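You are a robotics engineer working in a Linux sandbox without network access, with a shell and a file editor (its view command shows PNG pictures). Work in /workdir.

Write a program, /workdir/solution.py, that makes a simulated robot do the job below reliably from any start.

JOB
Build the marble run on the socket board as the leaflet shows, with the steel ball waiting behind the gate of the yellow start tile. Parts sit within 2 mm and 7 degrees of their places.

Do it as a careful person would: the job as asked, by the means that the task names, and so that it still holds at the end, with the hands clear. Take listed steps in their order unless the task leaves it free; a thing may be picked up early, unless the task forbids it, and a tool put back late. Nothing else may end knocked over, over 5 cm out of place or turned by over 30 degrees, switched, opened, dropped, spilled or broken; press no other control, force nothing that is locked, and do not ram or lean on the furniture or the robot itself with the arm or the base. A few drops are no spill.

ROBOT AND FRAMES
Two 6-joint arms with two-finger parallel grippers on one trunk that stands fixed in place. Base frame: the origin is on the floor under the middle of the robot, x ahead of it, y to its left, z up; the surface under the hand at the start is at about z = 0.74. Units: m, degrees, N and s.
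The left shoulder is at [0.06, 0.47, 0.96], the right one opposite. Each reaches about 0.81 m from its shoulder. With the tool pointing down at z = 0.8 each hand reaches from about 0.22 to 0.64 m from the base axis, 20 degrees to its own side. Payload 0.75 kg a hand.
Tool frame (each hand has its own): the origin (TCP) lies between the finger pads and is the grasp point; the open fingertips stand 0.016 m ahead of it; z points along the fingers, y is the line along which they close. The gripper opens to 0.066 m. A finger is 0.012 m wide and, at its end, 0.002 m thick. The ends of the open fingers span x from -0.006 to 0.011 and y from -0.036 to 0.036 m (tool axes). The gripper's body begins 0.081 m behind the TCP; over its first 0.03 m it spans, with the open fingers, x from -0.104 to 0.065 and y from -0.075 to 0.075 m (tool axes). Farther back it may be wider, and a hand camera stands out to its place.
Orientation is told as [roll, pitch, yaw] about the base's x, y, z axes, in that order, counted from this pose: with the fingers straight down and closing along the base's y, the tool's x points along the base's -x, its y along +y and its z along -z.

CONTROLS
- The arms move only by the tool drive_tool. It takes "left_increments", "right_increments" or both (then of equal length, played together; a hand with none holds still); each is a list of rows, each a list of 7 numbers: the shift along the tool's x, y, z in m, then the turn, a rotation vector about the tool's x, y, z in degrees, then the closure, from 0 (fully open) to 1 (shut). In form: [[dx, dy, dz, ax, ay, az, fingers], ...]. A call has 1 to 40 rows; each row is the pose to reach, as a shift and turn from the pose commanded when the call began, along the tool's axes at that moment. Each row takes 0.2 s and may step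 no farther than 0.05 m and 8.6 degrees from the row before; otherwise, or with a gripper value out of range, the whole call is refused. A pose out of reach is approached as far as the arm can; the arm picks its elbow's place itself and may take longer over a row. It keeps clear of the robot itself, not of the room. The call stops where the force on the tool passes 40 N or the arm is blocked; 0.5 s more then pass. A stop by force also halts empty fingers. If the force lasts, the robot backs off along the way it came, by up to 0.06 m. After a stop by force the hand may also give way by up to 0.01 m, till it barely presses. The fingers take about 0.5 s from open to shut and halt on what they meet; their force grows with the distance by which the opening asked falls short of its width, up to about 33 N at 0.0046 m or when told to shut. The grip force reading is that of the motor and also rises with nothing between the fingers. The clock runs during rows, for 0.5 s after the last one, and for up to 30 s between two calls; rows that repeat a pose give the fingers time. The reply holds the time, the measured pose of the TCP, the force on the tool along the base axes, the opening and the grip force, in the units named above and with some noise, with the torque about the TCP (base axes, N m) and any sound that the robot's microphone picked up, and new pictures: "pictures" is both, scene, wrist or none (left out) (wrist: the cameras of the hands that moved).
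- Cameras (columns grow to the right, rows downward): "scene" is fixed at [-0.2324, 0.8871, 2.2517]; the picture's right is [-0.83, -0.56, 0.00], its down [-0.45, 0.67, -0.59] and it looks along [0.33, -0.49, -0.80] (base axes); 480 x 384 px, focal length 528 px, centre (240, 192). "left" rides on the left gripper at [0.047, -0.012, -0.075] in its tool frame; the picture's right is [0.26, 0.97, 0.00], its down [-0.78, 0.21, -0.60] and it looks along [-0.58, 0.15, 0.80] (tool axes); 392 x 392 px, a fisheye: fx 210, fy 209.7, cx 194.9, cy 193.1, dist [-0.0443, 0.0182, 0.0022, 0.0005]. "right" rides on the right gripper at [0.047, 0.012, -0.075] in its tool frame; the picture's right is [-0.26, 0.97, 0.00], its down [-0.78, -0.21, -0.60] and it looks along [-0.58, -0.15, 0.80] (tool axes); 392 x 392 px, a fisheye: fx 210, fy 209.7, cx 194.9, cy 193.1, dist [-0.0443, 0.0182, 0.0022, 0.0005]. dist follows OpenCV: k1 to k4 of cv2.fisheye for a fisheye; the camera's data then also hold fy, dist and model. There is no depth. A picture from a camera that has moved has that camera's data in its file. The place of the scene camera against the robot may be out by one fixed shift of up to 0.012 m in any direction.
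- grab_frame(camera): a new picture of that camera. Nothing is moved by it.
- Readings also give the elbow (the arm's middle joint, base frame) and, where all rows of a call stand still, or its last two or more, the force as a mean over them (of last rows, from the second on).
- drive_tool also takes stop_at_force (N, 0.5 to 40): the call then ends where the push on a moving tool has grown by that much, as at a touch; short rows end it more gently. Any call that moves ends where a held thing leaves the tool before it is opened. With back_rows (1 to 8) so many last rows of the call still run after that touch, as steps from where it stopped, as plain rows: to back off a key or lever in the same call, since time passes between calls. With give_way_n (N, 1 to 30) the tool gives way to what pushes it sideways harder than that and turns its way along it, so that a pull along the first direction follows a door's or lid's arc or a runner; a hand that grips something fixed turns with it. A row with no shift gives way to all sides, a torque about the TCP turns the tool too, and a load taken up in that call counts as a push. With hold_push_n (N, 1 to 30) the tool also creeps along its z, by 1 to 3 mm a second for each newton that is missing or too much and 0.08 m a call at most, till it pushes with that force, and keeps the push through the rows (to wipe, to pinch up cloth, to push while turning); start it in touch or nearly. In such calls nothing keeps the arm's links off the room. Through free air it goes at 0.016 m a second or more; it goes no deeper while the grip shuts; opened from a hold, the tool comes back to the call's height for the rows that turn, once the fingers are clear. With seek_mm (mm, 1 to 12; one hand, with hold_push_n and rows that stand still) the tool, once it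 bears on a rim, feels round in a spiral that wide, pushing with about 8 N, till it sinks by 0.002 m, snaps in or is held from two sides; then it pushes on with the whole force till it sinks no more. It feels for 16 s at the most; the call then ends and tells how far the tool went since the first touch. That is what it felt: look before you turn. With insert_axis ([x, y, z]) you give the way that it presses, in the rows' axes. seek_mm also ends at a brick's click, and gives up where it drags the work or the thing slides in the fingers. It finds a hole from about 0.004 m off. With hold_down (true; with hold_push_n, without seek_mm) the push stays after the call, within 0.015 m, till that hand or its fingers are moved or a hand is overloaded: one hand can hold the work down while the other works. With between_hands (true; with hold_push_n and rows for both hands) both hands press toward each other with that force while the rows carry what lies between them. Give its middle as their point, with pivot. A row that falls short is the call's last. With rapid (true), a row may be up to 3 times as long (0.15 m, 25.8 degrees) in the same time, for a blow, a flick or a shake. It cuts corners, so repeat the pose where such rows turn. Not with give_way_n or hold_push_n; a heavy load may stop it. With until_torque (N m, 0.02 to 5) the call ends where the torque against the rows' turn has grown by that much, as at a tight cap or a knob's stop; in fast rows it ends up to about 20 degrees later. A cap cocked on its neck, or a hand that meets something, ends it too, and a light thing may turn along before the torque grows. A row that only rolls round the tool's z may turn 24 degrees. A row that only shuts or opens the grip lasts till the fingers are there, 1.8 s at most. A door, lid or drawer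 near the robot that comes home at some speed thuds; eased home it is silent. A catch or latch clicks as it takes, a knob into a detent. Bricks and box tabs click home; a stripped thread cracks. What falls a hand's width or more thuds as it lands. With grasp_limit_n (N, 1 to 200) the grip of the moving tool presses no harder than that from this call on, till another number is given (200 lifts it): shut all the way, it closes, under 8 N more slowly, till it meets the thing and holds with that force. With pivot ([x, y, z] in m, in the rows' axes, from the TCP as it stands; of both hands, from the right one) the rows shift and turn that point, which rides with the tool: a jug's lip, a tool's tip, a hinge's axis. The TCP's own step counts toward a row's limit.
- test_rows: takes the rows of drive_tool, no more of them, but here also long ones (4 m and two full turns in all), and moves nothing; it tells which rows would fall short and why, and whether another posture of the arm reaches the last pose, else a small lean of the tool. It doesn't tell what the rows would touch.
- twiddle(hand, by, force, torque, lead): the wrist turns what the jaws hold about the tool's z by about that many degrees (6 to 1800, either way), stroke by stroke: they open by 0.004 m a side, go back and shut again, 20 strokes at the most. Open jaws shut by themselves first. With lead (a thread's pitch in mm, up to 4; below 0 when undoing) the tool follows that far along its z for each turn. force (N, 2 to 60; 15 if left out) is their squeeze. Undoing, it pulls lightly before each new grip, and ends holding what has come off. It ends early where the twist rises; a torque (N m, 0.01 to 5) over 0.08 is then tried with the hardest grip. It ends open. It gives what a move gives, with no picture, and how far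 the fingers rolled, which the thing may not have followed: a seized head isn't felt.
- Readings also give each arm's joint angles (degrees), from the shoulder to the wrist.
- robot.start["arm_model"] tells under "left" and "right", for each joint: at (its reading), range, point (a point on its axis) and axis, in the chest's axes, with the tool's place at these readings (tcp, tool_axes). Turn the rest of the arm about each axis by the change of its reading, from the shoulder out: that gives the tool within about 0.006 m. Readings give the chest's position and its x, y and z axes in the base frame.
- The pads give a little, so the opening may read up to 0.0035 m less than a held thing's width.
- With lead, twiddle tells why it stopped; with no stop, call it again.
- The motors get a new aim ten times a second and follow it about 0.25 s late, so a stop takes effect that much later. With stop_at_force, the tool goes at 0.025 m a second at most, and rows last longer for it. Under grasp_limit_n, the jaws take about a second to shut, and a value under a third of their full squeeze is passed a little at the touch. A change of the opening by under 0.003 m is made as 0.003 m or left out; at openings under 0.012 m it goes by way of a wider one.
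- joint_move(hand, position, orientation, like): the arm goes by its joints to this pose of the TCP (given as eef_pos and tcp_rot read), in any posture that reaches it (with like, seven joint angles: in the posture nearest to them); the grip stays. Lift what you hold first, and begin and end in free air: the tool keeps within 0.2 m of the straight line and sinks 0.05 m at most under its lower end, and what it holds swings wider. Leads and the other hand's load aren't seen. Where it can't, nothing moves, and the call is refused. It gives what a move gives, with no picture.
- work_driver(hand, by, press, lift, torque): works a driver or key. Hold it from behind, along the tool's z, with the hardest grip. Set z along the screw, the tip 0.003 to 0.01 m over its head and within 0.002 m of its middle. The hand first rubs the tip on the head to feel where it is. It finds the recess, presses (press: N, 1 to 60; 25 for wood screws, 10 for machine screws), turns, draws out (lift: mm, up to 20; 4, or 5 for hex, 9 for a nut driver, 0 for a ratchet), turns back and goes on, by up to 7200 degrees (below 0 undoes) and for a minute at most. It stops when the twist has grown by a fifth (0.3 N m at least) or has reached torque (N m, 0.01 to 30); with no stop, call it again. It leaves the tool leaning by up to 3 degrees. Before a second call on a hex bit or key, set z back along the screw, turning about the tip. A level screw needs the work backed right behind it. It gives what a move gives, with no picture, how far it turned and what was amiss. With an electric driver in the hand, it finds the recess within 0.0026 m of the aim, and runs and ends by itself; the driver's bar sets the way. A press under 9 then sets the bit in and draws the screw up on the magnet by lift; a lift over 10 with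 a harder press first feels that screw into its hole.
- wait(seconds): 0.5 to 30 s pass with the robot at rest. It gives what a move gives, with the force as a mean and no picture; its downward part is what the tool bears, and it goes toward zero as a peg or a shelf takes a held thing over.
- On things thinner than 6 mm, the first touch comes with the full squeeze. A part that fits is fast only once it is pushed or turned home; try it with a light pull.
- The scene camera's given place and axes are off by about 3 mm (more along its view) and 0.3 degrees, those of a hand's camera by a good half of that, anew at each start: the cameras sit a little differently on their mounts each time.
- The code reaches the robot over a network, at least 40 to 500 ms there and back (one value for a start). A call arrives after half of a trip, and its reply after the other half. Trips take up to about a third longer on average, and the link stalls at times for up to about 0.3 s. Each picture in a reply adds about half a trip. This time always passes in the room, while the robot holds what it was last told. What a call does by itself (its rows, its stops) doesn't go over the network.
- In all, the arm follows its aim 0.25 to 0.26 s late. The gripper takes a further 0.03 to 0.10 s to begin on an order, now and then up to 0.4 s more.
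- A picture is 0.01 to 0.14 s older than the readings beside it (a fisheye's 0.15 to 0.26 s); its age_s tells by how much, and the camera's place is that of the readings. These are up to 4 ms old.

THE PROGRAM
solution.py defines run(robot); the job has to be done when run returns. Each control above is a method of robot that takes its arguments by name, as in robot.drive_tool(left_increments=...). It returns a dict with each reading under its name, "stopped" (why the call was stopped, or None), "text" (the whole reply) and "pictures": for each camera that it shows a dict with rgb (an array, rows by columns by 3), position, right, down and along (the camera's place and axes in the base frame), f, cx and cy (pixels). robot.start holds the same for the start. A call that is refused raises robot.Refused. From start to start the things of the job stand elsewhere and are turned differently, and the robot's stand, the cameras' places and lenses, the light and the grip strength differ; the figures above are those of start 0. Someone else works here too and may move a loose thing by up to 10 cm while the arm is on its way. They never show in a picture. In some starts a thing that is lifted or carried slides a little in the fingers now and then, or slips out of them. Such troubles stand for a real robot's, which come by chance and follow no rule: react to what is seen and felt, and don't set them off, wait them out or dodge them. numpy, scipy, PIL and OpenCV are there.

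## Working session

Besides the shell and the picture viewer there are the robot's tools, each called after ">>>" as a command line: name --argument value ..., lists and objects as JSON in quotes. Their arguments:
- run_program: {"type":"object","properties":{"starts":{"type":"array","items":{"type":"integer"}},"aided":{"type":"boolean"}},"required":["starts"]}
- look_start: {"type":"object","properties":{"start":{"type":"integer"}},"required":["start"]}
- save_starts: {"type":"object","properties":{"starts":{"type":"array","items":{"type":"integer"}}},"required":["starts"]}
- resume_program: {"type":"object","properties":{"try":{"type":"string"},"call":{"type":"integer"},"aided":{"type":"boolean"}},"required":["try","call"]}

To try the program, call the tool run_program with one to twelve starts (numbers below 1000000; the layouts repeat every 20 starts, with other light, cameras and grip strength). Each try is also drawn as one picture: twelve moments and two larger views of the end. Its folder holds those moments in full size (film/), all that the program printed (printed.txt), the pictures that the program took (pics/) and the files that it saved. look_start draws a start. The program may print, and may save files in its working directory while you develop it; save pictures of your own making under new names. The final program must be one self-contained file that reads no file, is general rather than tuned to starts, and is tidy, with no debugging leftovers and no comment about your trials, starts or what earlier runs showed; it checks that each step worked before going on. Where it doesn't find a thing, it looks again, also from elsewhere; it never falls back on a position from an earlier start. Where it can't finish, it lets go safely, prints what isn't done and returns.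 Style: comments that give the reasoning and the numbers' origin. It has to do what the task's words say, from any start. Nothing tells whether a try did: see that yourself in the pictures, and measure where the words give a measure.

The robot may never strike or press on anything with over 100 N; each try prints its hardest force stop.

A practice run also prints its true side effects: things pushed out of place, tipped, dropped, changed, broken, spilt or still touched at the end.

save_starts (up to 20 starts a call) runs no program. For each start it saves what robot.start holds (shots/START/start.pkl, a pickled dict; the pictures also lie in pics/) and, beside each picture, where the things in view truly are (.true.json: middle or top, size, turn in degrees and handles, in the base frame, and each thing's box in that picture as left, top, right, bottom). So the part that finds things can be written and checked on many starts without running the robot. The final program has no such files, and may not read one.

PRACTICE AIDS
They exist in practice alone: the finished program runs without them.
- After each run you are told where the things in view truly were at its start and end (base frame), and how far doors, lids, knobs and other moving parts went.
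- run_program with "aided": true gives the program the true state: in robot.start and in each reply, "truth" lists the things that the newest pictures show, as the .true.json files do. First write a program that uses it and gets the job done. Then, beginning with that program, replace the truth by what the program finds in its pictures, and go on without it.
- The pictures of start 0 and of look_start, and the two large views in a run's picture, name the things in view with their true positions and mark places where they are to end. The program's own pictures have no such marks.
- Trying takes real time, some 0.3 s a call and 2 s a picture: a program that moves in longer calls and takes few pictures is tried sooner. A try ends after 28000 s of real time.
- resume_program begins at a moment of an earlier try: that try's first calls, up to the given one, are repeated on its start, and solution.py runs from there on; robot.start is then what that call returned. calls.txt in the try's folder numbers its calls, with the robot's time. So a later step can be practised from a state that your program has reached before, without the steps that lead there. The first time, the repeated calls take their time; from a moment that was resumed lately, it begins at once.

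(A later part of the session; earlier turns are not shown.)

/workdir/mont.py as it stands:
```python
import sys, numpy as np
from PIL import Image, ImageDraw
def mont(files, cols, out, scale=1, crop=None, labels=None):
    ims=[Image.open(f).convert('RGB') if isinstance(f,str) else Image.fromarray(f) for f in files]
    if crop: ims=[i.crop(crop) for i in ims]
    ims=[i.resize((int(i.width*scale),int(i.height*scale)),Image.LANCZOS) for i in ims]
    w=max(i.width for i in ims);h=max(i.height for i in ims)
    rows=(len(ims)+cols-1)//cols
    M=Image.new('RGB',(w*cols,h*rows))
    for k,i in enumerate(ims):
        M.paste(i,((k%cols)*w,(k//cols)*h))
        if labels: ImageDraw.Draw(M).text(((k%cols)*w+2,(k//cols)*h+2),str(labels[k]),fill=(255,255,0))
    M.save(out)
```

View /workdir/v/a.png

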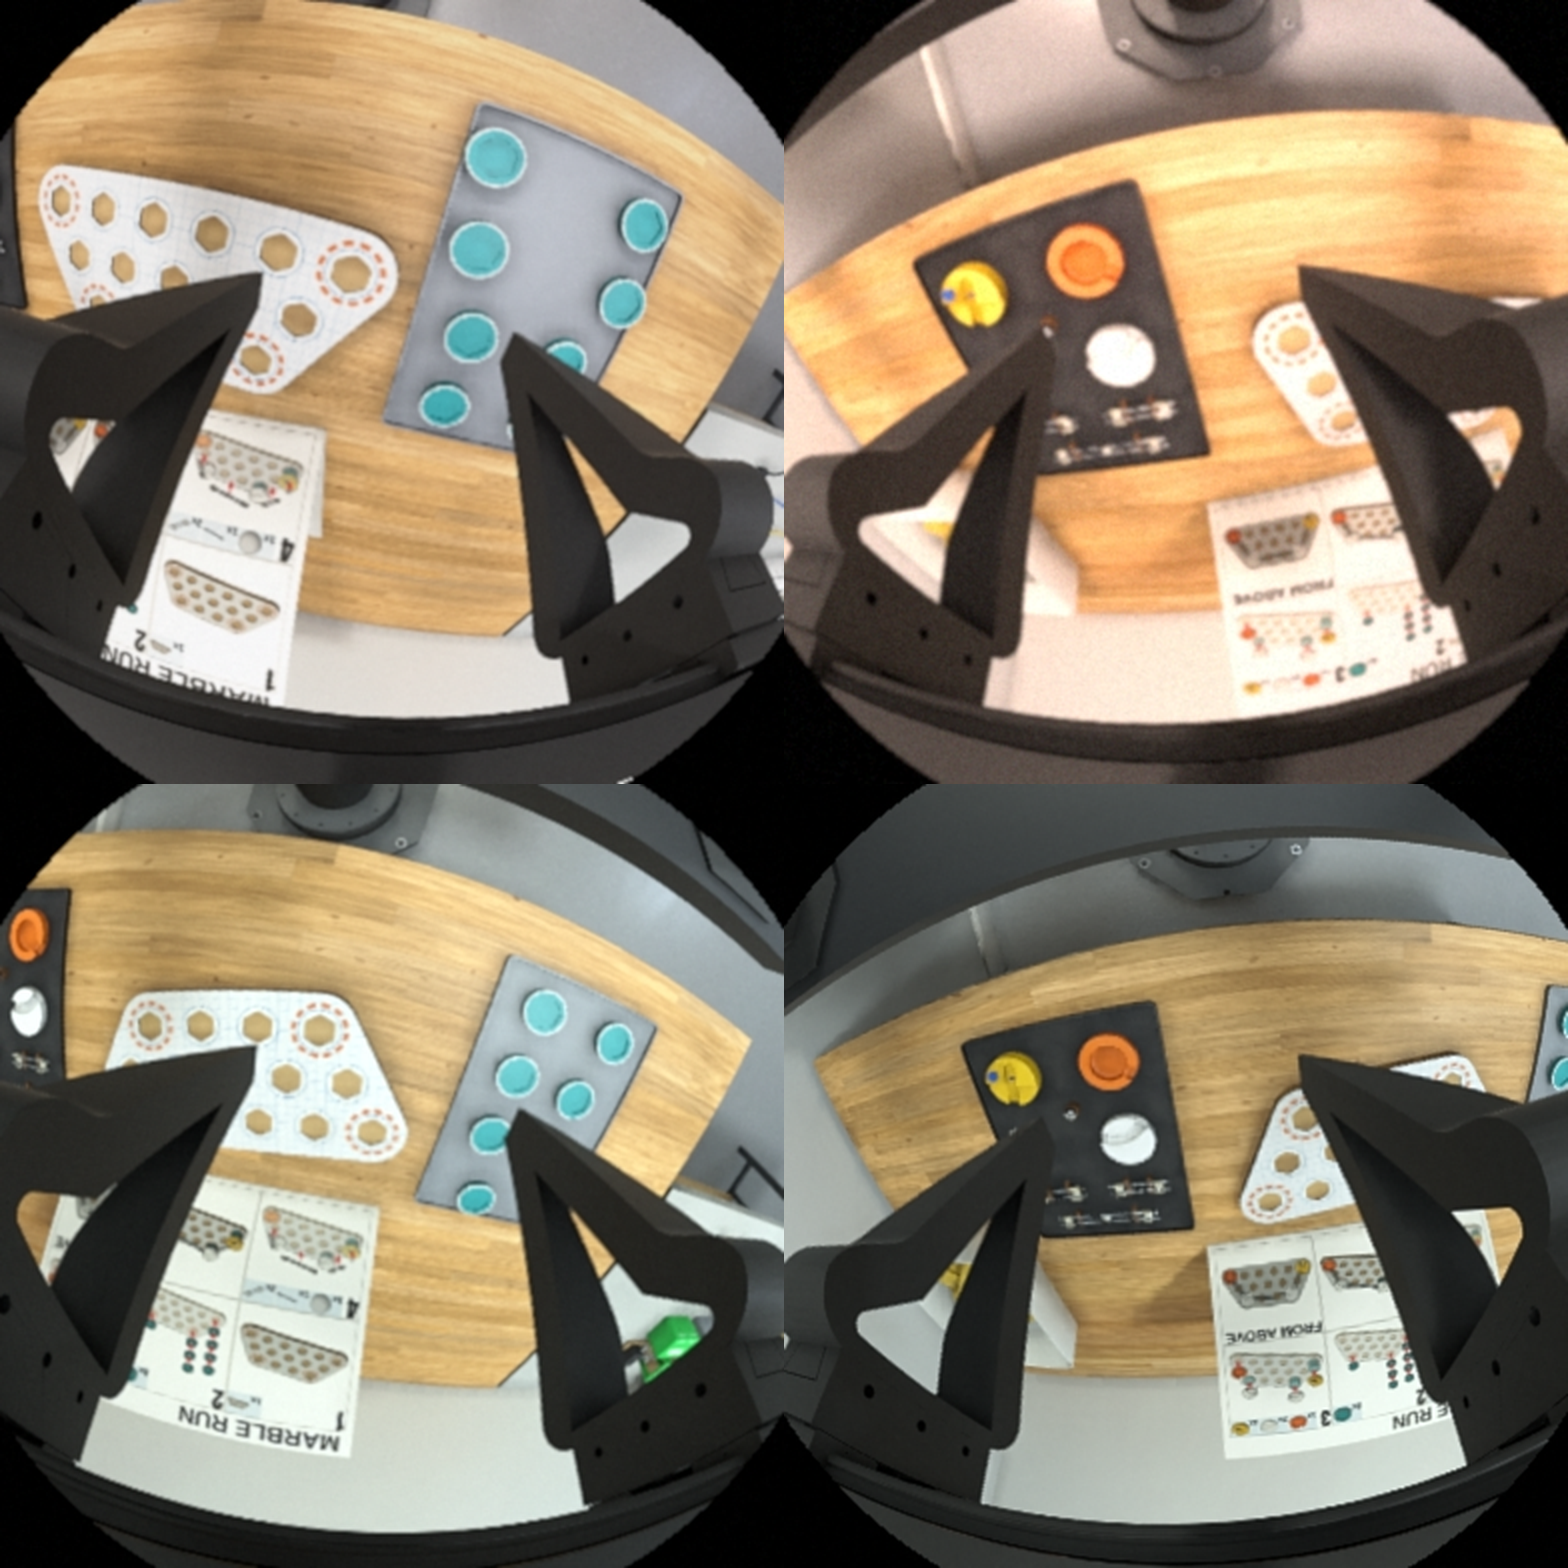

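```bash
cd /workdir; cat > geo.py <<'E'
import numpy as np, pickle, json
def load(i): return pickle.load(open(f'/workdir/shots/{i}/start.pkl','rb'))
def ray(p,uv):
    uv=np.atleast_2d(uv).astype(float)
    x=(uv[:,0]-p['cx'])/p['f']; y=(uv[:,1]-p['cy'])/p.get('fy',p['f'])
    if p.get('model')=='fisheye':
        td=np.hypot(x,y); t=td.copy(); k=p['dist']
        for _ in range(8):
            t2=t*t; t=td/(1+t2*(k[0]+t2*(k[1]+t2*(k[2]+t2*k[3]))))
        s=np.sin(t)/np.maximum(td,1e-9); d=np.c_[x*s,y*s,np.cos(t)]
    else: d=np.c_[x,y,np.ones(len(x))]
    return d@np.array([p['right'],p['down'],p['along']])
def onz(p,uv,z):
    d=ray(p,uv); o=np.array(p['position']); return o+d*((z-o[2])/d[:,2])[:,None]
E
python3 -c "
from geo import *
s=load(0);p=s['pictures']['scene']
print(onz(p,[(130,207),(189,139),(85,187)],0.74))
for z in [0.95,1.0,1.02,1.04]: print(z,onz(p,[(76,143),(151,64)],z))
s=load(2);p=s['pictures']['scene']
print(onz(p,[(82,227),(177,131),(12,214)],0.74))
for z in [0.95,1.0,1.02,1.04]: print(z,onz(p,[(115,29)],z))
"; ls runs/*
```

```text
[[ 0.67323773  0.22769629  0.74      ]
 [ 0.69529712 -0.14160598  0.74      ]
 [ 0.86505567  0.25124427  0.74      ]]
0.95 [[ 0.86479448  0.22308718  0.95      ]
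 [ 0.91246155 -0.22011381  0.95      ]]
1.0 [[ 0.82264981  0.24859278  1.        ]
 [ 0.86848592 -0.17758428  1.        ]]
1.02 [[ 0.80579194  0.25879502  1.02      ]
 [ 0.85089567 -0.16057247  1.02      ]]
1.04 [[ 0.78893407  0.26899726  1.04      ]
 [ 0.83330542 -0.14356065  1.04      ]]
[[ 0.74519249  0.16487341  0.74      ]
 [ 0.68362099 -0.26119934  0.74      ]
 [ 0.91444742  0.15992737  0.74      ]]
0.95 [[ 0.92164682 -0.44772011  0.95      ]]
1.0 [[ 0.84232275 -0.30036852  1.        ]]
1.02 [[ 0.81059313 -0.24142788  1.02      ]]
1.04 [[ 0.7788635  -0.18248725  1.04      ]]
pics
```

```bash
cd /workdir; cat > xlib.py <<'E'
import numpy as np, pickle, time
from scipy.spatial.transform import Rotation as Rot
R0=np.diag([-1.,1,-1])
def rpy(r,p,y): return Rot.from_euler('xyz',[r,p,y],degrees=True).as_matrix()@R0
LOG=[]
class X:
    def __init__(s,robot):
        s.r=robot; s.last=robot.start; s.grip={'left':0.,'right':0.}; LOG.append(('start',{},robot.start))
    def call(s,name,tag='',**k):
        o=getattr(s.r,name)(**k); LOG.append((name+':'+tag,k,o))
        if 'left_eef_pos' in o or 'right_eef_pos' in o: s.last={**s.last,**o}
        return o
    def pose(s,h): return np.array(s.last[h+'_eef_pos']),rpy(*s.last[h+'_tcp_rot'])
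    def rows(s,h,p,R,g=None,step=0.04,rstep=7,hold=1):
        p0,Q=s.pose(h); d=Q.T@(np.array(p)-p0); w=Rot.from_matrix(Q.T@R).as_rotvec(degrees=True)
        if g is not None: s.grip[h]=g
        n=int(max(1,np.ceil(np.linalg.norm(d)/step),np.ceil(np.linalg.norm(w)/rstep)))
        rows=[[*map(float,d*k/n),*map(float,w*k/n),s.grip[h]] for k in range(1,n+1)]
        return rows+[rows[-1]]*hold
    def move(s,h,p,R,g=None,tag='',step=0.04,rstep=7,hold=1,**k):
        o=s.call('drive_tool',tag,**{h+'_increments':s.rows(h,p,R,g,step,rstep,hold)},**k)
        q,Q=s.pose(h)
        print(tag,h,'t',o['clock'],'err mm',np.round((q-p)*1e3,1),'deg',np.round(Rot.from_matrix(Q@R.T).as_rotvec(degrees=True),1),'F',o[h+'_force'],'gap',o[h+'_finger_gap'],o['stopped'])
        return o
    def pic(s,c,tag=''): return s.call('grab_frame',tag,camera=c)
def save(): pickle.dump(LOG,open('log.pkl','wb'))
E
cat > x1.py <<'E'
def run(robot):
    x=X(robot)
    try:
        o=x.pic('left'); print(o.keys()); print(o['text'])
        x.move('right',[0.33,-0.30,0.98],rpy(0,0,0))
        for k,(p,pit) in enumerate([([0.58,0.06,1.00],-45),([0.66,0.17,0.93],-50),([0.66,0.05,0.93],-50),([0.66,-0.07,0.93],-50),([0.70,-0.08,1.01],-50),([0.70,0.05,1.01],-50),([0.70,0.17,1.01],-50)]):
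            o=x.move('left',p,rpy(0,pit,-12),hold=2)
            x.pic('left','leaf')
        print(o['text'])
        x.move('left',[0.40,0.25,1.0],rpy(0,0,0))
        x.move('left',[0.49,0.12,0.86],rpy(0,0,0),hold=2); x.pic('left','board')
        x.move('left',[0.40,0.32,0.86],rpy(0,0,0))
        x.move('left',[0.38,0.32,0.80],rpy(0,0,0),hold=2); x.pic('left','riser')
        for p in [[0.375,-0.361,0.80],[0.37,-0.253,0.80],[0.46,-0.25,0.80],[0.47,-0.357,0.80],[0.53,-0.25,0.80],[0.58,-0.30,0.80],[0.42,-0.30,0.79]]:
            x.move('right',p,rpy(0,0,0),hold=2); x.pic('right','parts')
        x.pic('scene')
    finally: save()
E
cat xlib.py x1.py > solution.py
```

```text
(no output)
```

>>> run_program --starts '[0]' --aided true

```text
start 0: the program ran to its end; ended at 39 s after 37 calls; force stops 1, the hardest at 40 N; side effects: none; picture: runs/003_start0/film.png
truly, at the start (base frame, m): socket board middle [0.489, 0.026, 0.748], turned -94.0 degrees; teal riser middle [0.352, 0.409, 0.75], turned -83.0 degrees; teal riser middle [0.352, 0.321, 0.75], turned -101.0 degrees; teal riser middle [0.424, 0.409, 0.75], turned -70.0 degrees; teal riser middle [0.424, 0.321, 0.75], turned -87.0 degrees; teal riser middle [0.496, 0.409, 0.75], turned -106.0 degrees; teal riser middle [0.496, 0.321, 0.75], turned -78.0 degrees; teal riser middle [0.591, 0.423, 0.751], turned -98.0 degrees; teal riser middle [0.565, 0.341, 0.75], turned 95.0 degrees; yellow start tile middle [0.347, -0.361, 0.754], turned -13.0 degrees; white bend tile middle [0.436, -0.249, 0.751], turned 77.0 degrees; white bend tile middle [0.445, -0.357, 0.751], turned 12.0 degrees; orange catch tile middle [0.342, -0.253, 0.751], turned -123.0 degrees; short track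 rail middle [0.504, -0.249, 0.754], turned -88.0 degrees; long track rail middle [0.552, -0.299, 0.754], turned -88.0 degrees; short track rail middle [0.509, -0.353, 0.754], turned -88.0 degrees
truly, at the end (base frame, m): socket board middle [0.489, 0.026, 0.748], turned -94.0 degrees; teal riser middle [0.352, 0.409, 0.75], turned -83.0 degrees; teal riser middle [0.352, 0.321, 0.75], turned -101.0 degrees; teal riser middle [0.424, 0.409, 0.75], turned -70.0 degrees; teal riser middle [0.424, 0.321, 0.75], turned -87.0 degrees; teal riser middle [0.496, 0.409, 0.75], turned -106.0 degrees; teal riser middle [0.496, 0.321, 0.75], turned -78.0 degrees; teal riser middle [0.591, 0.423, 0.751], turned -98.0 degrees; teal riser middle [0.565, 0.341, 0.75], turned 95.0 degrees; yellow start tile middle [0.377, -0.358, 0.754], turned -17.0 degrees; white bend tile middle [0.436, -0.249, 0.751], turned 77.0 degrees; white bend tile middle [0.445, -0.357, 0.751], turned 12.0 degrees; orange catch tile middle [0.342, -0.253, 0.751], turned -123.0 degrees; short track rail middle [0.504, -0.249, 0.754], turned -88.0 degrees; long track rail middle [0.552, -0.299, 0.754], turned -88.0 degrees; short track rail middle [0.509, -0.353, 0.754], turned -88.0 degrees
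3 -0.1 -0. ] F [-7.3, 7.3, 2.2] gap 0.066 None
 left t 11.3 err mm [-37.4 127.1 -87.8] deg [ 0.3  0.  -0. ] F [-2.8, 3.6, 1.8] gap 0.066 None
 left t 12.5 err mm [-38.1  -2.7 -90.8] deg [ 0.5  0.3 -0.1] F [0.2, -1.1, 0.3] gap 0.066 None
 left t 14.1 err mm [ -30.8  -87.5 -124.2] deg [ 3.4  4.3 -0.4] F [-16.1, 12.7, 0.2] gap 0.066 stopped in row 3 (left hand): the force on the tool passed its limit at 40 N (the readings are from after the stop); the commanded pose is now the measured one
clock: 14.1
left_eef_pos: [0.6692, 0.0825, 0.8858]
left_tcp_rot: [3.4, -45.0, -14.9]
left_force: [-16.1, 12.7, 0.2]
left_wrist_torque: [-0.15, -0.07, -0.11]
left_finger_gap: 0.066
left_gripper_force: 0.0
left_joint angles: [37.7, 63.0, 0.0, 30.0, -26.0, 48.4, 34.8]
left_elbow: [0.293, 0.29, 1.0429]
right_eef_pos: [0.3269, -0.2997, 0.9734]
right_tcp_rot: [-0.2, 0.8, 0.0]
right_force: [-0.9, 0.4, -0.1]
right_wrist_torque: [-0.05, 0.06, 0.01]
right_finger_gap: 0.066
right_gripper_force: 0.1
right_joint angles: [32.4, -4.9, 0.0, 112.6, 0.3, 73.2, 32.3]
right_elbow: [0.0878, -0.452, 1.2638]
left joints allow a turn about the tool's z of: [210.0, -140.0]
chest position: [-0.0, -0.0, 0.9598]
chest axes: [[1.0, 0.0001, 0.0], [-0.0001, 1.0, 0.0001], [0.0, -0.0001, 1.0]]
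stops so far: 1, the hardest at 40 N
stopped in row 3 (left hand): the force on the tool passed its limit at 40 N (the readings are from after the stop); the commanded pose is now the measured one
 left t 17.1 err mm [  1.1   0.8 -10.5] deg [ 0.5 -0.  -0.2] F [10.6, -7.2, 0.7] gap 0.066 None
 left t 19.4 err mm [-1.2  0.  21.3] deg [-0.7 -0.9 -0.1] F [-17.7, 14.5, -0.4] gap 0.066 None
 left t 21.8 err mm [ -2.9  -6.9 -14.1] deg [0.6 1.3 0.2] F [12.4, -5.9, -3.4] gap 0.066 None
 left t 23.4 err mm [ 4.3 -0.5 13.1] deg [-1.  -1.7 -0. ] F [2.9, -1.8, 5.7] gap 0.066 None
 right t 25.8 err mm [1.6 1.5 7.5] deg [ 0.4 -0.4  0.1] F [4.5, 1.8, 5.2] gap 0.066 None
 right t 27.8 err mm [-0.6 -1.5 -5.9] deg [ 0.   0.2 -0.1] F [-8.7, -7.8, 1.5] gap 0.066 None
 right t 29.9 err mm [-3.   1.2 -0.5] deg [-0.4  0.3 -0.1] F [-14.0, -6.3, 1.3] gap 0.066 None
 right t 31.9 err mm [ -3.   -0.3 -12.5] deg [-0.3  1.4  0. ] F [14.4, 3.9, -5.3] gap 0.066 None
 right t 34.2 err mm [ 3.7 -1.5 13.9] deg [ 0.3 -1.1 -0.2] F [-17.6, -9.5, 0.2] gap 0.066 None
 right t 36.0 err mm [-1.5  1.6 -1.3] deg [ 0.1 -0.4  0.3] F [-19.8, -6.4, 0.5] gap 0.066 None
 right t 38.2 err mm [  1.8  -6.3 -11.3] deg [-0.6  1.4  0.1] F [13.7, 4.6, -6.2] gap 0.066 None
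```

```bash
cd /workdir; ls runs/003_start0 runs/003_start0/pics | head -60; head -50 runs/003_start0/printed.txt | cut -c1-400; cat runs/003_start0/calls.txt | cut -c1-200 | head -20
```

```text
runs/003_start0:
calls.txt
film
film.png
log.pkl
pics
printed.txt
solution.py

runs/003_start0/pics:
000_left.json
000_left.png
000_right.json
000_right.png
000_scene.json
000_scene.png
001_left.json
001_left.png
004_left.json
004_left.png
007_left.json
007_left.png
009_left.json
009_left.png
011_left.json
011_left.png
013_left.json
013_left.png
016_left.json
016_left.png
018_left.json
018_left.png
022_left.json
022_left.png
025_left.json
025_left.png
028_right.json
028_right.png
030_right.json
030_right.png
032_right.json
032_right.png
035_right.json
035_right.png
037_right.json
037_right.png
039_right.json
039_right.png
042_right.json
042_right.png
043_scene.json
043_scene.png
dict_keys(['stopped', 'text', 'taken', 'truth', 'pictures'])
taken
 right t 1.9 err mm [-2.6  1.6 -6.7] deg [-0.4  1.   0. ] F [10.4, 7.8, 1.2] gap 0.066 None
 left t 4.4 err mm [-2.3  0.8  3.5] deg [-0.4  0.4 -0.1] F [-8.9, 8.8, 0.6] gap 0.066 None
 left t 6.7 err mm [ 1.2 -1.5  6. ] deg [-0.2 -0.3  0.3] F [1.4, -2.4, 4.6] gap 0.066 None
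 left t 8.8 err mm [ 3.1  2.7 -7.7] deg [0.4 0.  0.1] F [-15.2, 15.1, 0.6] gap 0.066 None
 left t 10.1 err mm [  2.6 117.3  -7.6] deg [ 0.3 -0.1 -0. ] F [-7.3, 7.3, 2.2] gap 0.066 None
 left t 11.3 err mm [-37.4 127.1 -87.8] deg [ 0.3  0.  -0. ] F [-2.8, 3.6, 1.8] gap 0.066 None
 left t 12.5 err mm [-38.1  -2.7 -90.8] deg [ 0.5  0.3 -0.1] F [0.2, -1.1, 0.3] gap 0.066 None
 left t 14.1 err mm [ -30.8  -87.5 -124.2] deg [ 3.4  4.3 -0.4] F [-16.1, 12.7, 0.2] gap 0.066 stopped in row 3 (left hand): the force on the tool passed its limit at 40 N (the readings are from after the stop); the commanded pose is now the measured one
clock: 14.1
left_eef_pos: [0.6692, 0.0825, 0.8858]
left_tcp_rot: [3.4, -45.0, -14.9]
left_force: [-16.1, 12.7, 0.2]
left_wrist_torque: [-0.15, -0.07, -0.11]
left_finger_gap: 0.066
left_gripper_force: 0.0
left_joint angles: [37.7, 63.0, 0.0, 30.0, -26.0, 48.4, 34.8]
left_elbow: [0.293, 0.29, 1.0429]
right_eef_pos: [0.3269, -0.2997, 0.9734]
right_tcp_rot: [-0.2, 0.8, 0.0]
right_force: [-0.9, 0.4, -0.1]
right_wrist_torque: [-0.05, 0.06, 0.01]
right_finger_gap: 0.066
right_gripper_force: 0.1
right_joint angles: [32.4, -4.9, 0.0, 112.6, 0.3, 73.2, 32.3]
right_elbow: [0.0878, -0.452, 1.2638]
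left joints allow a turn about the tool's z of: [210.0, -140.0]
chest position: [-0.0, -0.0, 0.9598]
chest axes: [[1.0, 0.0001, 0.0], [-0.0001, 1.0, 0.0001], [0.0, -0.0001, 1.0]]
stops so far: 1, the hardest at 40 N
stopped in row 3 (left hand): the force on the tool passed its limit at 40 N (the readings are from after the stop); the commanded pose is now the measured one
 left t 17.1 err mm [  1.1   0.8 -10.5] deg [ 0.5 -0.  -0.2] F [10.6, -7.2, 0.7] gap 0.066 None
 left t 19.4 err mm [-1.2  0.  21.3] deg [-0.7 -0.9 -0.1] F [-17.7, 14.5, -0.4] gap 0.066 None
 left t 21.8 err mm [ -2.9  -6.9 -14.1] deg [0.6 1.3 0.2] F [12.4, -5.9, -3.4] gap 0.066 None
 left t 23.4 err mm [ 4.3 -0.5 13.1] deg [-1.  -1.7 -0. ] F [2.9, -1.8, 5.7] gap 0.066 None
 right t 25.8 err mm [1.6 1.5 7.5] deg [ 0.4 -0.4  0.1] F [4.5, 1.8, 5.2] gap 0.066 None
 right t 27.8 err mm [-0.6 -1.5 -5.9] deg [ 0.   0.2 -0.1] F [-8.7, -7.8, 1.5] gap 0.066 None
 right t 29.9 err mm [-3.   1.2 -0.5] deg [-0.4  0.3 -0.1] F [-14.0, -6.3, 1.3] gap 0.066 None
 right t 31.9 err mm [ -3.   -0.3 -12.5] deg [-0.3  1.4  0. ] F [14.4, 3.9, -5.3] gap 0.066 None
 right t 34.2 err mm [ 3.7 -1.5 13.9] deg [ 0.3 -1.1 -0.2] F [-17.6, -9.5, 0.2] gap 0.066 None
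 right t 36.0 err mm [-1.5  1.6 -1.3] deg [ 0.1 -0.4  0.3] F [-19.8, -6.4, 0.5] gap 0.066 None
 right t 38.2 err mm [  1.8  -6.3 -11.3] deg [-0.6  1.4  0.1] F [13.7, 4.6, -6.2] gap 0.066 None
1 0.1 s grab_frame
2 1.9 s drive_tool
3 4.4 s drive_tool
4 4.6 s grab_frame
5 6.7 s drive_tool
6 6.9 s grab_frame
7 8.8 s drive_tool
8 8.9 s grab_frame
9 10.1 s drive_tool
10 10.3 s grab_frame
11 11.3 s drive_tool
12 11.5 s grab_frame
13 12.5 s drive_tool
14 12.7 s grab_frame
15 14.1 s drive_tool
16 14.3 s grab_frame
17 17.1 s drive_tool
18 19.4 s drive_tool
19 19.6 s grab_frame
20 21.8 s drive_tool
```

View /workdir/runs/003_start0/film.png

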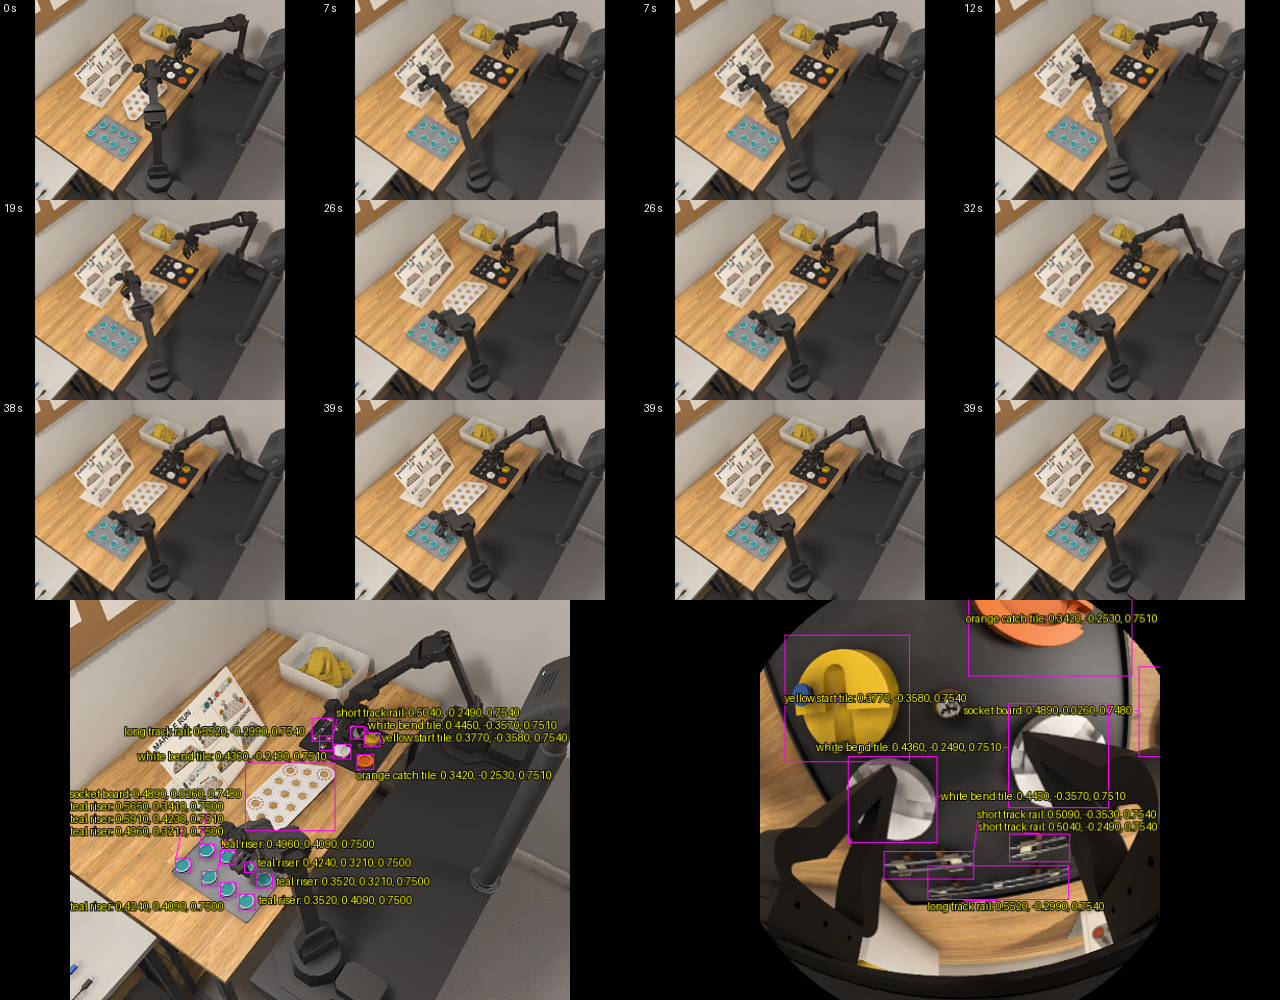

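```bash
cd /workdir; python3 -c "
import pickle
L=pickle.load(open('runs/003_start0/log.pkl','rb'))
for i,(n,k,o) in enumerate(L):
    if i in (7,9,11,13,15):
        print(i,n,[ [round(v,3) for v in r] for r in k['left_increments']][-1], len(k['left_increments']))
        print('\n'.join(l for l in o['text'].split('\n') if not l.startswith(('right','chest','left_wrist','left_fing','left_grip'))))
        print([k for k in o.keys() if not k.startswith(('left_','right_'))])
for i,(n,k,o) in enumerate(L):
    if 'truth' in o:
        t=o['truth']; t=t['things'] if isinstance(t,dict) else t
        print(i,n,[(x['centre'],x['yaw']) for x in t if 'yellow' in x['name']])
print(L[-2][2]['truth'])
"; python3 -c "
from mont import *
mont([f'runs/003_start0/pics/{k}_left.png' for k in ['004','007','009','018']],2,'v/a.png',scale=2)
"
```

```text
7 drive_tool: [-0.01, -0.116, 0.022, 0.084, 0.301, 0.32, 0.0] 5
clock: 8.8
left_eef_pos: [0.6631, 0.0527, 0.9223]
left_tcp_rot: [0.6, -49.9, -12.4]
left_force: [-15.2, 15.1, 0.6]
left_mean force: [-15.71, 14.24, 0.45]
left_joint angles: [40.4, 64.4, 0.0, 22.7, -28.5, 50.5, 38.0]
left_elbow: [0.2859, 0.2777, 1.036]
left joints allow a turn about the tool's z of: [210.0, -130.0]
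['stopped', 'text', 'clock', "left joints allow a turn about the tool's z of", 'chest position', 'chest axes', 'truth', 'pictures']
9 drive_tool: [-0.021, -0.121, 0.012, 0.294, -0.099, -0.258, 0.0] 6
clock: 10.1
left_eef_pos: [0.6626, 0.0473, 0.9224]
left_tcp_rot: [0.5, -50.0, -12.4]
left_force: [-7.3, 7.3, 2.2]
left_joint angles: [40.8, 68.3, 0.0, 14.9, -27.4, 54.0, 36.1]
left_elbow: [0.2879, 0.2731, 1.016]
left hand out of reach, approached as far as the arm can: row 1 (row 1: joint 2 at its end (1 is at the shoulder); short by 0.024 m and 0.0 degrees)
left joints allow a turn about the tool's z of: [210.0, -140.0]
['stopped', 'text', 'clock', 'left hand out of reach, approached as far as the arm can', "left joints allow a turn about the tool's z of", 'chest position', 'chest axes', 'truth', 'pictures']
11 drive_tool: [-0.108, -0.116, -0.008, 0.194, 0.001, -0.257, 0.0] 6
clock: 11.3
left_eef_pos: [0.6626, 0.0471, 0.9222]
left_tcp_rot: [0.5, -49.9, -12.4]
left_force: [-2.8, 3.6, 1.8]
left_joint angles: [40.9, 68.7, 0.0, 14.1, -27.2, 54.3, 35.9]
left_elbow: [0.2882, 0.2731, 1.013]
left hand out of reach, approached as far as the arm can: row 1 (row 1: joint 2 at its end (1 is at the shoulder); short by 0.04 m and 0.0 degrees)
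left joints allow a turn about the tool's z of: [210.0, -140.0]
['stopped', 'text', 'clock', 'left hand out of reach, approached as far as the arm can', "left joints allow a turn about the tool's z of", 'chest position', 'chest axes', 'truth', 'pictures']
13 drive_tool: [-0.09, 0.011, -0.029, 0.194, -0.099, -0.258, 0.0] 5
clock: 12.5
left_eef_pos: [0.6619, 0.0473, 0.9192]
left_tcp_rot: [0.7, -49.6, -12.6]
left_force: [0.2, -1.1, 0.3]
left_joint angles: [40.9, 69.7, 0.0, 12.5, -26.9, 55.2, 35.4]
left_elbow: [0.2881, 0.2719, 1.008]
left hand out of reach, approached as far as the arm can: row 1 (row 1: joint 2 at its end (1 is at the shoulder); short by 0.031 m and 0.0 degrees)
left joints allow a turn about the tool's z of: [210.0, -140.0]
['stopped', 'text', 'clock', 'left hand out of reach, approached as far as the arm can', "left joints allow a turn about the tool's z of", 'chest position', 'chest axes', 'truth', 'pictures']
15 drive_tool: [-0.076, 0.129, -0.049, 0.242, -0.398, -0.39, 0.0] 6
clock: 14.1
left_eef_pos: [0.6692, 0.0825, 0.8858]
left_tcp_rot: [3.4, -45.0, -14.9]
left_force: [-16.1, 12.7, 0.2]
left_joint angles: [37.7, 63.0, 0.0, 30.0, -26.0, 48.4, 34.8]
left_elbow: [0.293, 0.29, 1.0429]
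left joints allow a turn about the tool's z of: [210.0, -140.0]
stops so far: 1, the hardest at 40 N
stopped in row 3 (left hand): the force on the tool passed its limit at 40 N (the readings are from after the stop); the commanded pose is now the measured one
['stopped', 'text', 'clock', "left joints allow a turn about the tool's z of", 'chest position', 'chest axes', 'stops so far', 'stopped in row 3 (left hand)', 'truth', 'pictures']
0 start [([0.347, -0.361, 0.754], -13.0)]
1 grab_frame: [([0.347, -0.361, 0.754], -13.0)]
2 drive_tool: [([0.347, -0.361, 0.754], -13.0)]
3 drive_tool: [([0.347, -0.361, 0.754], -13.0)]
4 grab_frame:leaf [([0.347, -0.361, 0.754], -13.0)]
5 drive_tool: [([0.347, -0.361, 0.754], -13.0)]
6 grab_frame:leaf [([0.347, -0.361, 0.754], -13.0)]
7 drive_tool: [([0.347, -0.361, 0.754], -13.0)]
8 grab_frame:leaf [([0.347, -0.361, 0.754], -13.0)]
9 drive_tool: [([0.347, -0.361, 0.754], -13.0)]
10 grab_frame:leaf [([0.347, -0.361, 0.754], -13.0)]
11 drive_tool: [([0.347, -0.361, 0.754], -13.0)]
12 grab_frame:leaf [([0.347, -0.361, 0.754], -13.0)]
13 drive_tool: [([0.347, -0.361, 0.754], -13.0)]
14 grab_frame:leaf [([0.347, -0.361, 0.754], -13.0)]
15 drive_tool: [([0.347, -0.361, 0.754], -13.0)]
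16 grab_frame:leaf [([0.347, -0.361, 0.754], -13.0)]
17 drive_tool: [([0.347, -0.361, 0.754], -13.0)]
18 drive_tool: [([0.347, -0.361, 0.754], -13.0)]
19 grab_frame:board [([0.347, -0.361, 0.754], -13.0)]
20 drive_tool: [([0.347, -0.361, 0.754], -13.0)]
21 drive_tool: [([0.347, -0.361, 0.754], -13.0)]
22 grab_frame:riser [([0.347, -0.361, 0.754], -13.0)]
23 drive_tool: [([0.377, -0.358, 0.754], -17.0)]
24 grab_frame:parts [([0.377, -0.358, 0.754], -17.0)]
25 drive_tool: [([0.377, -0.358, 0.754], -17.0)]
26 grab_frame:parts [([0.377, -0.358, 0.754], -17.0)]
27 drive_tool: [([0.377, -0.358, 0.754], -17.0)]
28 grab_frame:parts [([0.377, -0.358, 0.754], -17.0)]
29 drive_tool: [([0.377, -0.358, 0.754], -17.0)]
30 grab_frame:parts [([0.377, -0.358, 0.754], -17.0)]
31 drive_tool: [([0.377, -0.358, 0.754], -17.0)]
32 grab_frame:parts [([0.377, -0.358, 0.754], -17.0)]
33 drive_tool: [([0.377, -0.358, 0.754], -17.0)]
34 grab_frame:parts [([0.377, -0.358, 0.754], -17.0)]
35 drive_tool: [([0.377, -0.358, 0.754], -17.0)]
36 grab_frame:parts [([0.377, -0.358, 0.754], -17.0)]
37 grab_frame: [([0.377, -0.358, 0.754], -17.0)]
[{'name': 'socket board', 'centre': [0.489, 0.026, 0.748], 'size': [0.371, 0.176, 0.016], 'yaw': -94.0, 'tilt': 0, 'foot_top_z': [0.74, 0.756]}, {'name': 'teal riser', 'centre': [0.352, 0.409, 0.75], 'size': [0.045, 0.045, 0.013], 'yaw': -83.0, 'tilt': 0, 'foot_top_z': [0.744, 0.757]}, {'name': 'teal riser', 'centre': [0.352, 0.321, 0.75], 'size': [0.045, 0.045, 0.013], 'yaw': -101.0, 'tilt': 0, 'foot_top_z': [0.744, 0.757]}, {'name': 'teal riser', 'centre': [0.424, 0.409, 0.75], 'size': [0.045, 0.045, 0.013], 'yaw': -70.0, 'tilt': 0, 'foot_top_z': [0.744, 0.757]}, {'name': 'teal riser', 'centre': [0.424, 0.321, 0.75], 'size': [0.045, 0.045, 0.013], 'yaw': -87.0, 'tilt':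 0, 'foot_top_z': [0.744, 0.757]}, {'name': 'teal riser', 'centre': [0.496, 0.409, 0.75], 'size': [0.045, 0.045, 0.013], 'yaw': -106.0, 'tilt': 0, 'foot_top_z': [0.744, 0.757]}, {'name': 'teal riser', 'centre': [0.496, 0.321, 0.75], 'size': [0.045, 0.045, 0.013], 'yaw': -78.0, 'tilt': 0, 'foot_top_z': [0.744, 0.757]}, {'name': 'teal riser', 'centre': [0.591, 0.423, 0.751], 'size': [0.045, 0.045, 0.013], 'yaw': -98.0, 'tilt': 4, 'foot_top_z': [0.743, 0.759]}, {'name': 'teal riser', 'centre': [0.565, 0.341, 0.75], 'size': [0.045, 0.045, 0.013], 'yaw': 95.0, 'tilt': 0, 'foot_top_z': [0.744, 0.757]}, {'name': 'yellow start tile', 'centre': [0.377, -0.358, 0.754], 'size': [0.059, 0.06, 0.019], 'yaw': -17.0, 'tilt': 0, 'foot_top_z': [0.744, 0.763]}, {'name': 'white bend tile', 'centre': [0.436, -0.249, 0.751], 'size': [0.059, 0.06, 0.013], 'yaw': 77.0, 'tilt': 0, 'foot_top_z': [0.744, 0.757]}, {'name': 'white bend tile', 'centre': [0.445, -0.357, 0.751], 'size': [0.059, 0.06, 0.013], 'yaw': 12.0, 'tilt': 0, 'foot_top_z': [0.744, 0.757]}, {'name': 'orange catch tile', 'centre': [0.342, -0.253, 0.751], 'size': [0.059, 0.06, 0.013], 'yaw': -123.0, 'tilt': 0, 'foot_top_z': [0.744, 0.757]}, {'name': 'short track rail', 'centre': [0.504, -0.249, 0.754], 'size': [0.074, 0.016, 0.006], 'yaw': -88.0, 'tilt': 0, 'foot_top_z': [0.751, 0.757]}, {'name': 'long track rail', 'centre': [0.552, -0.299, 0.754], 'size': [0.134, 0.016, 0.006], 'yaw': -88.0, 'tilt': 0, 'foot_top_z': [0.751, 0.757]}, {'name': 'short track rail', 'centre': [0.509, -0.353, 0.754], 'size': [0.074, 0.016, 0.006], 'yaw': -88.0, 'tilt': 0, 'foot_top_z': [0.751, 0.757]}]
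```

View /workdir/v/a.png

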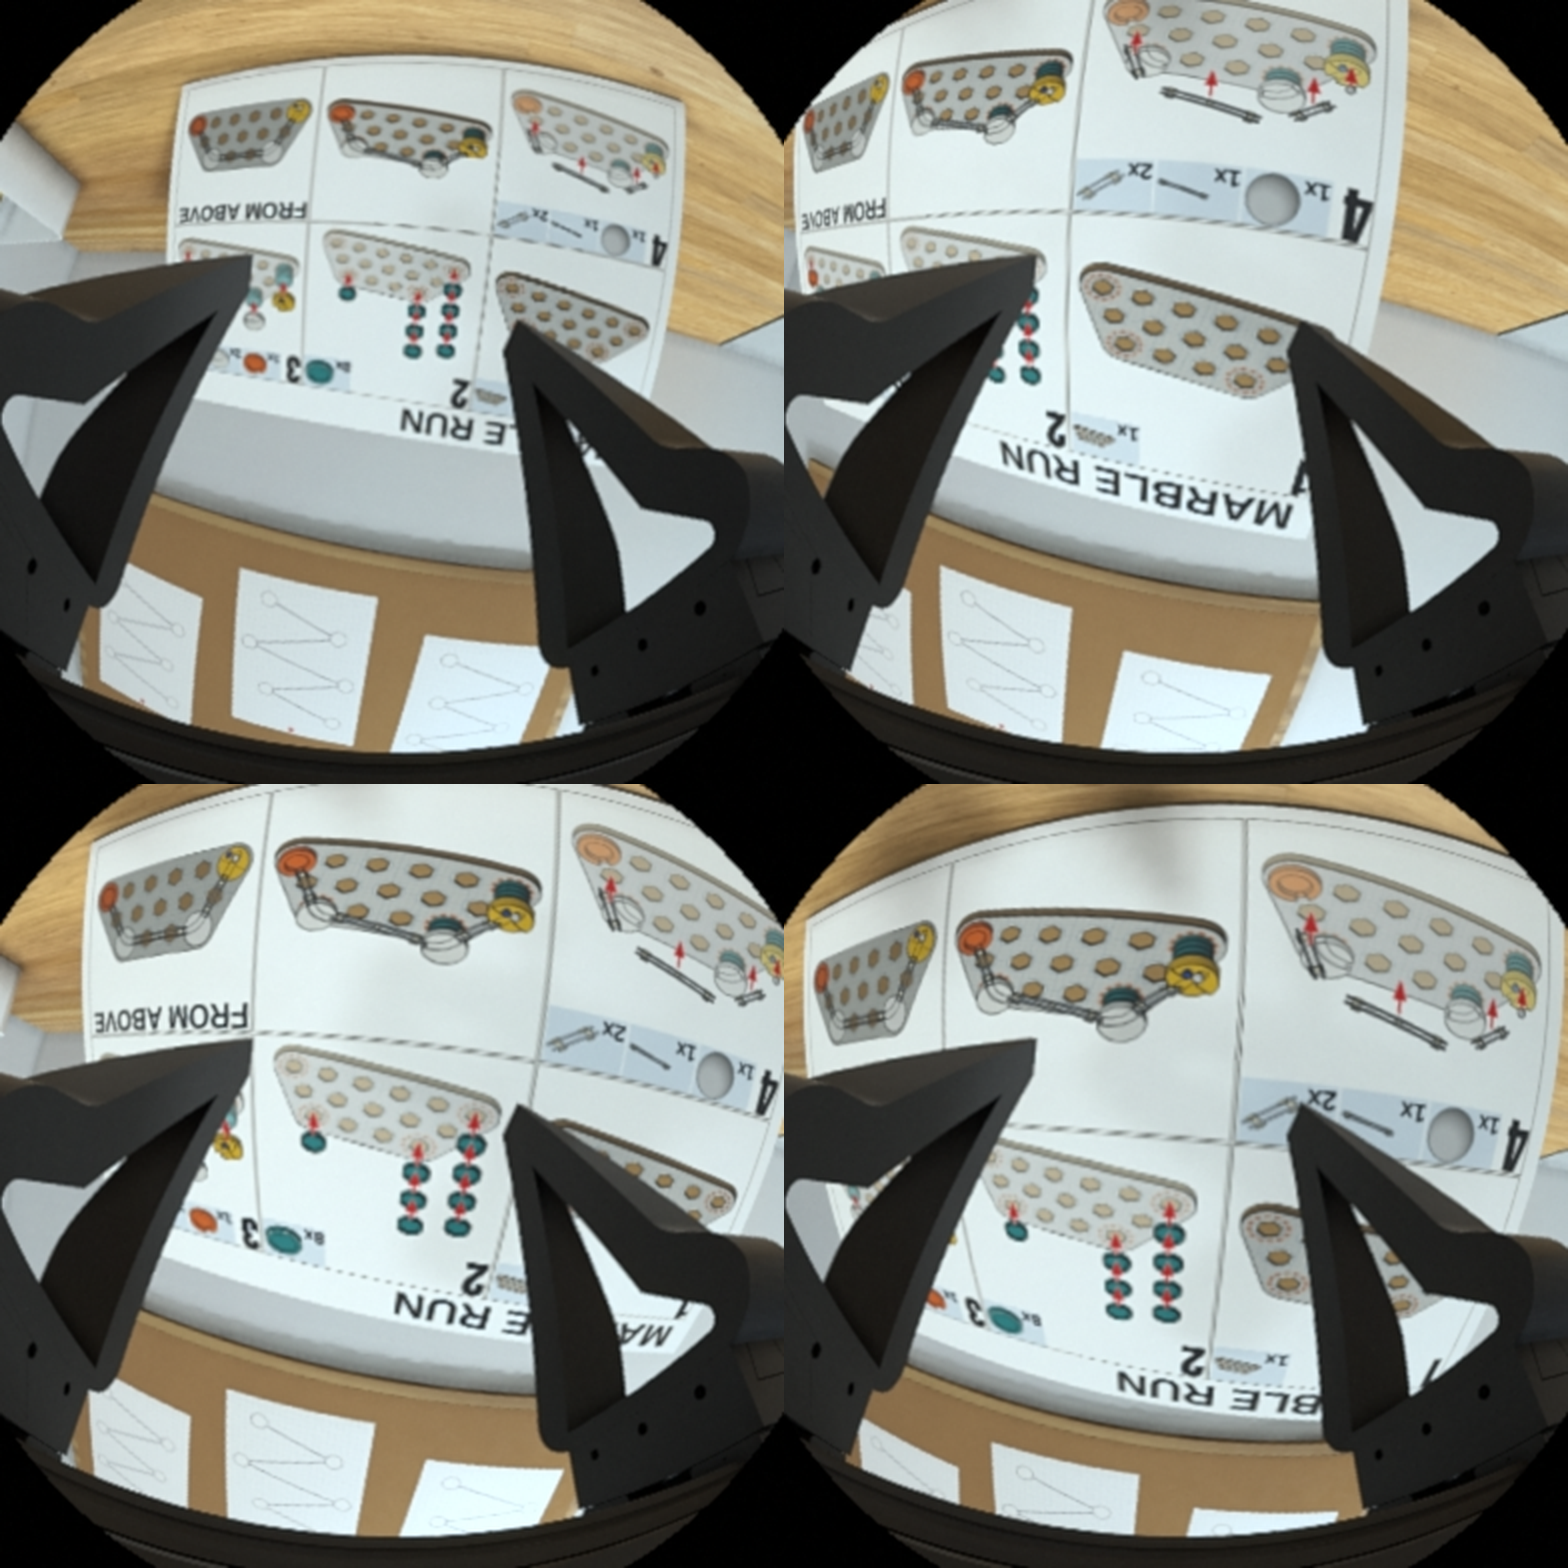

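```bash
cd /workdir; python3 -c "
from mont import *
mont([f'runs/003_start0/pics/{k}.png' for k in ['022_left','025_left','028_right','030_right','032_right','035_right','037_right','039_right','042_right']],3,'v/a.png',scale=1.7)
"
```

```text
(no output)
```

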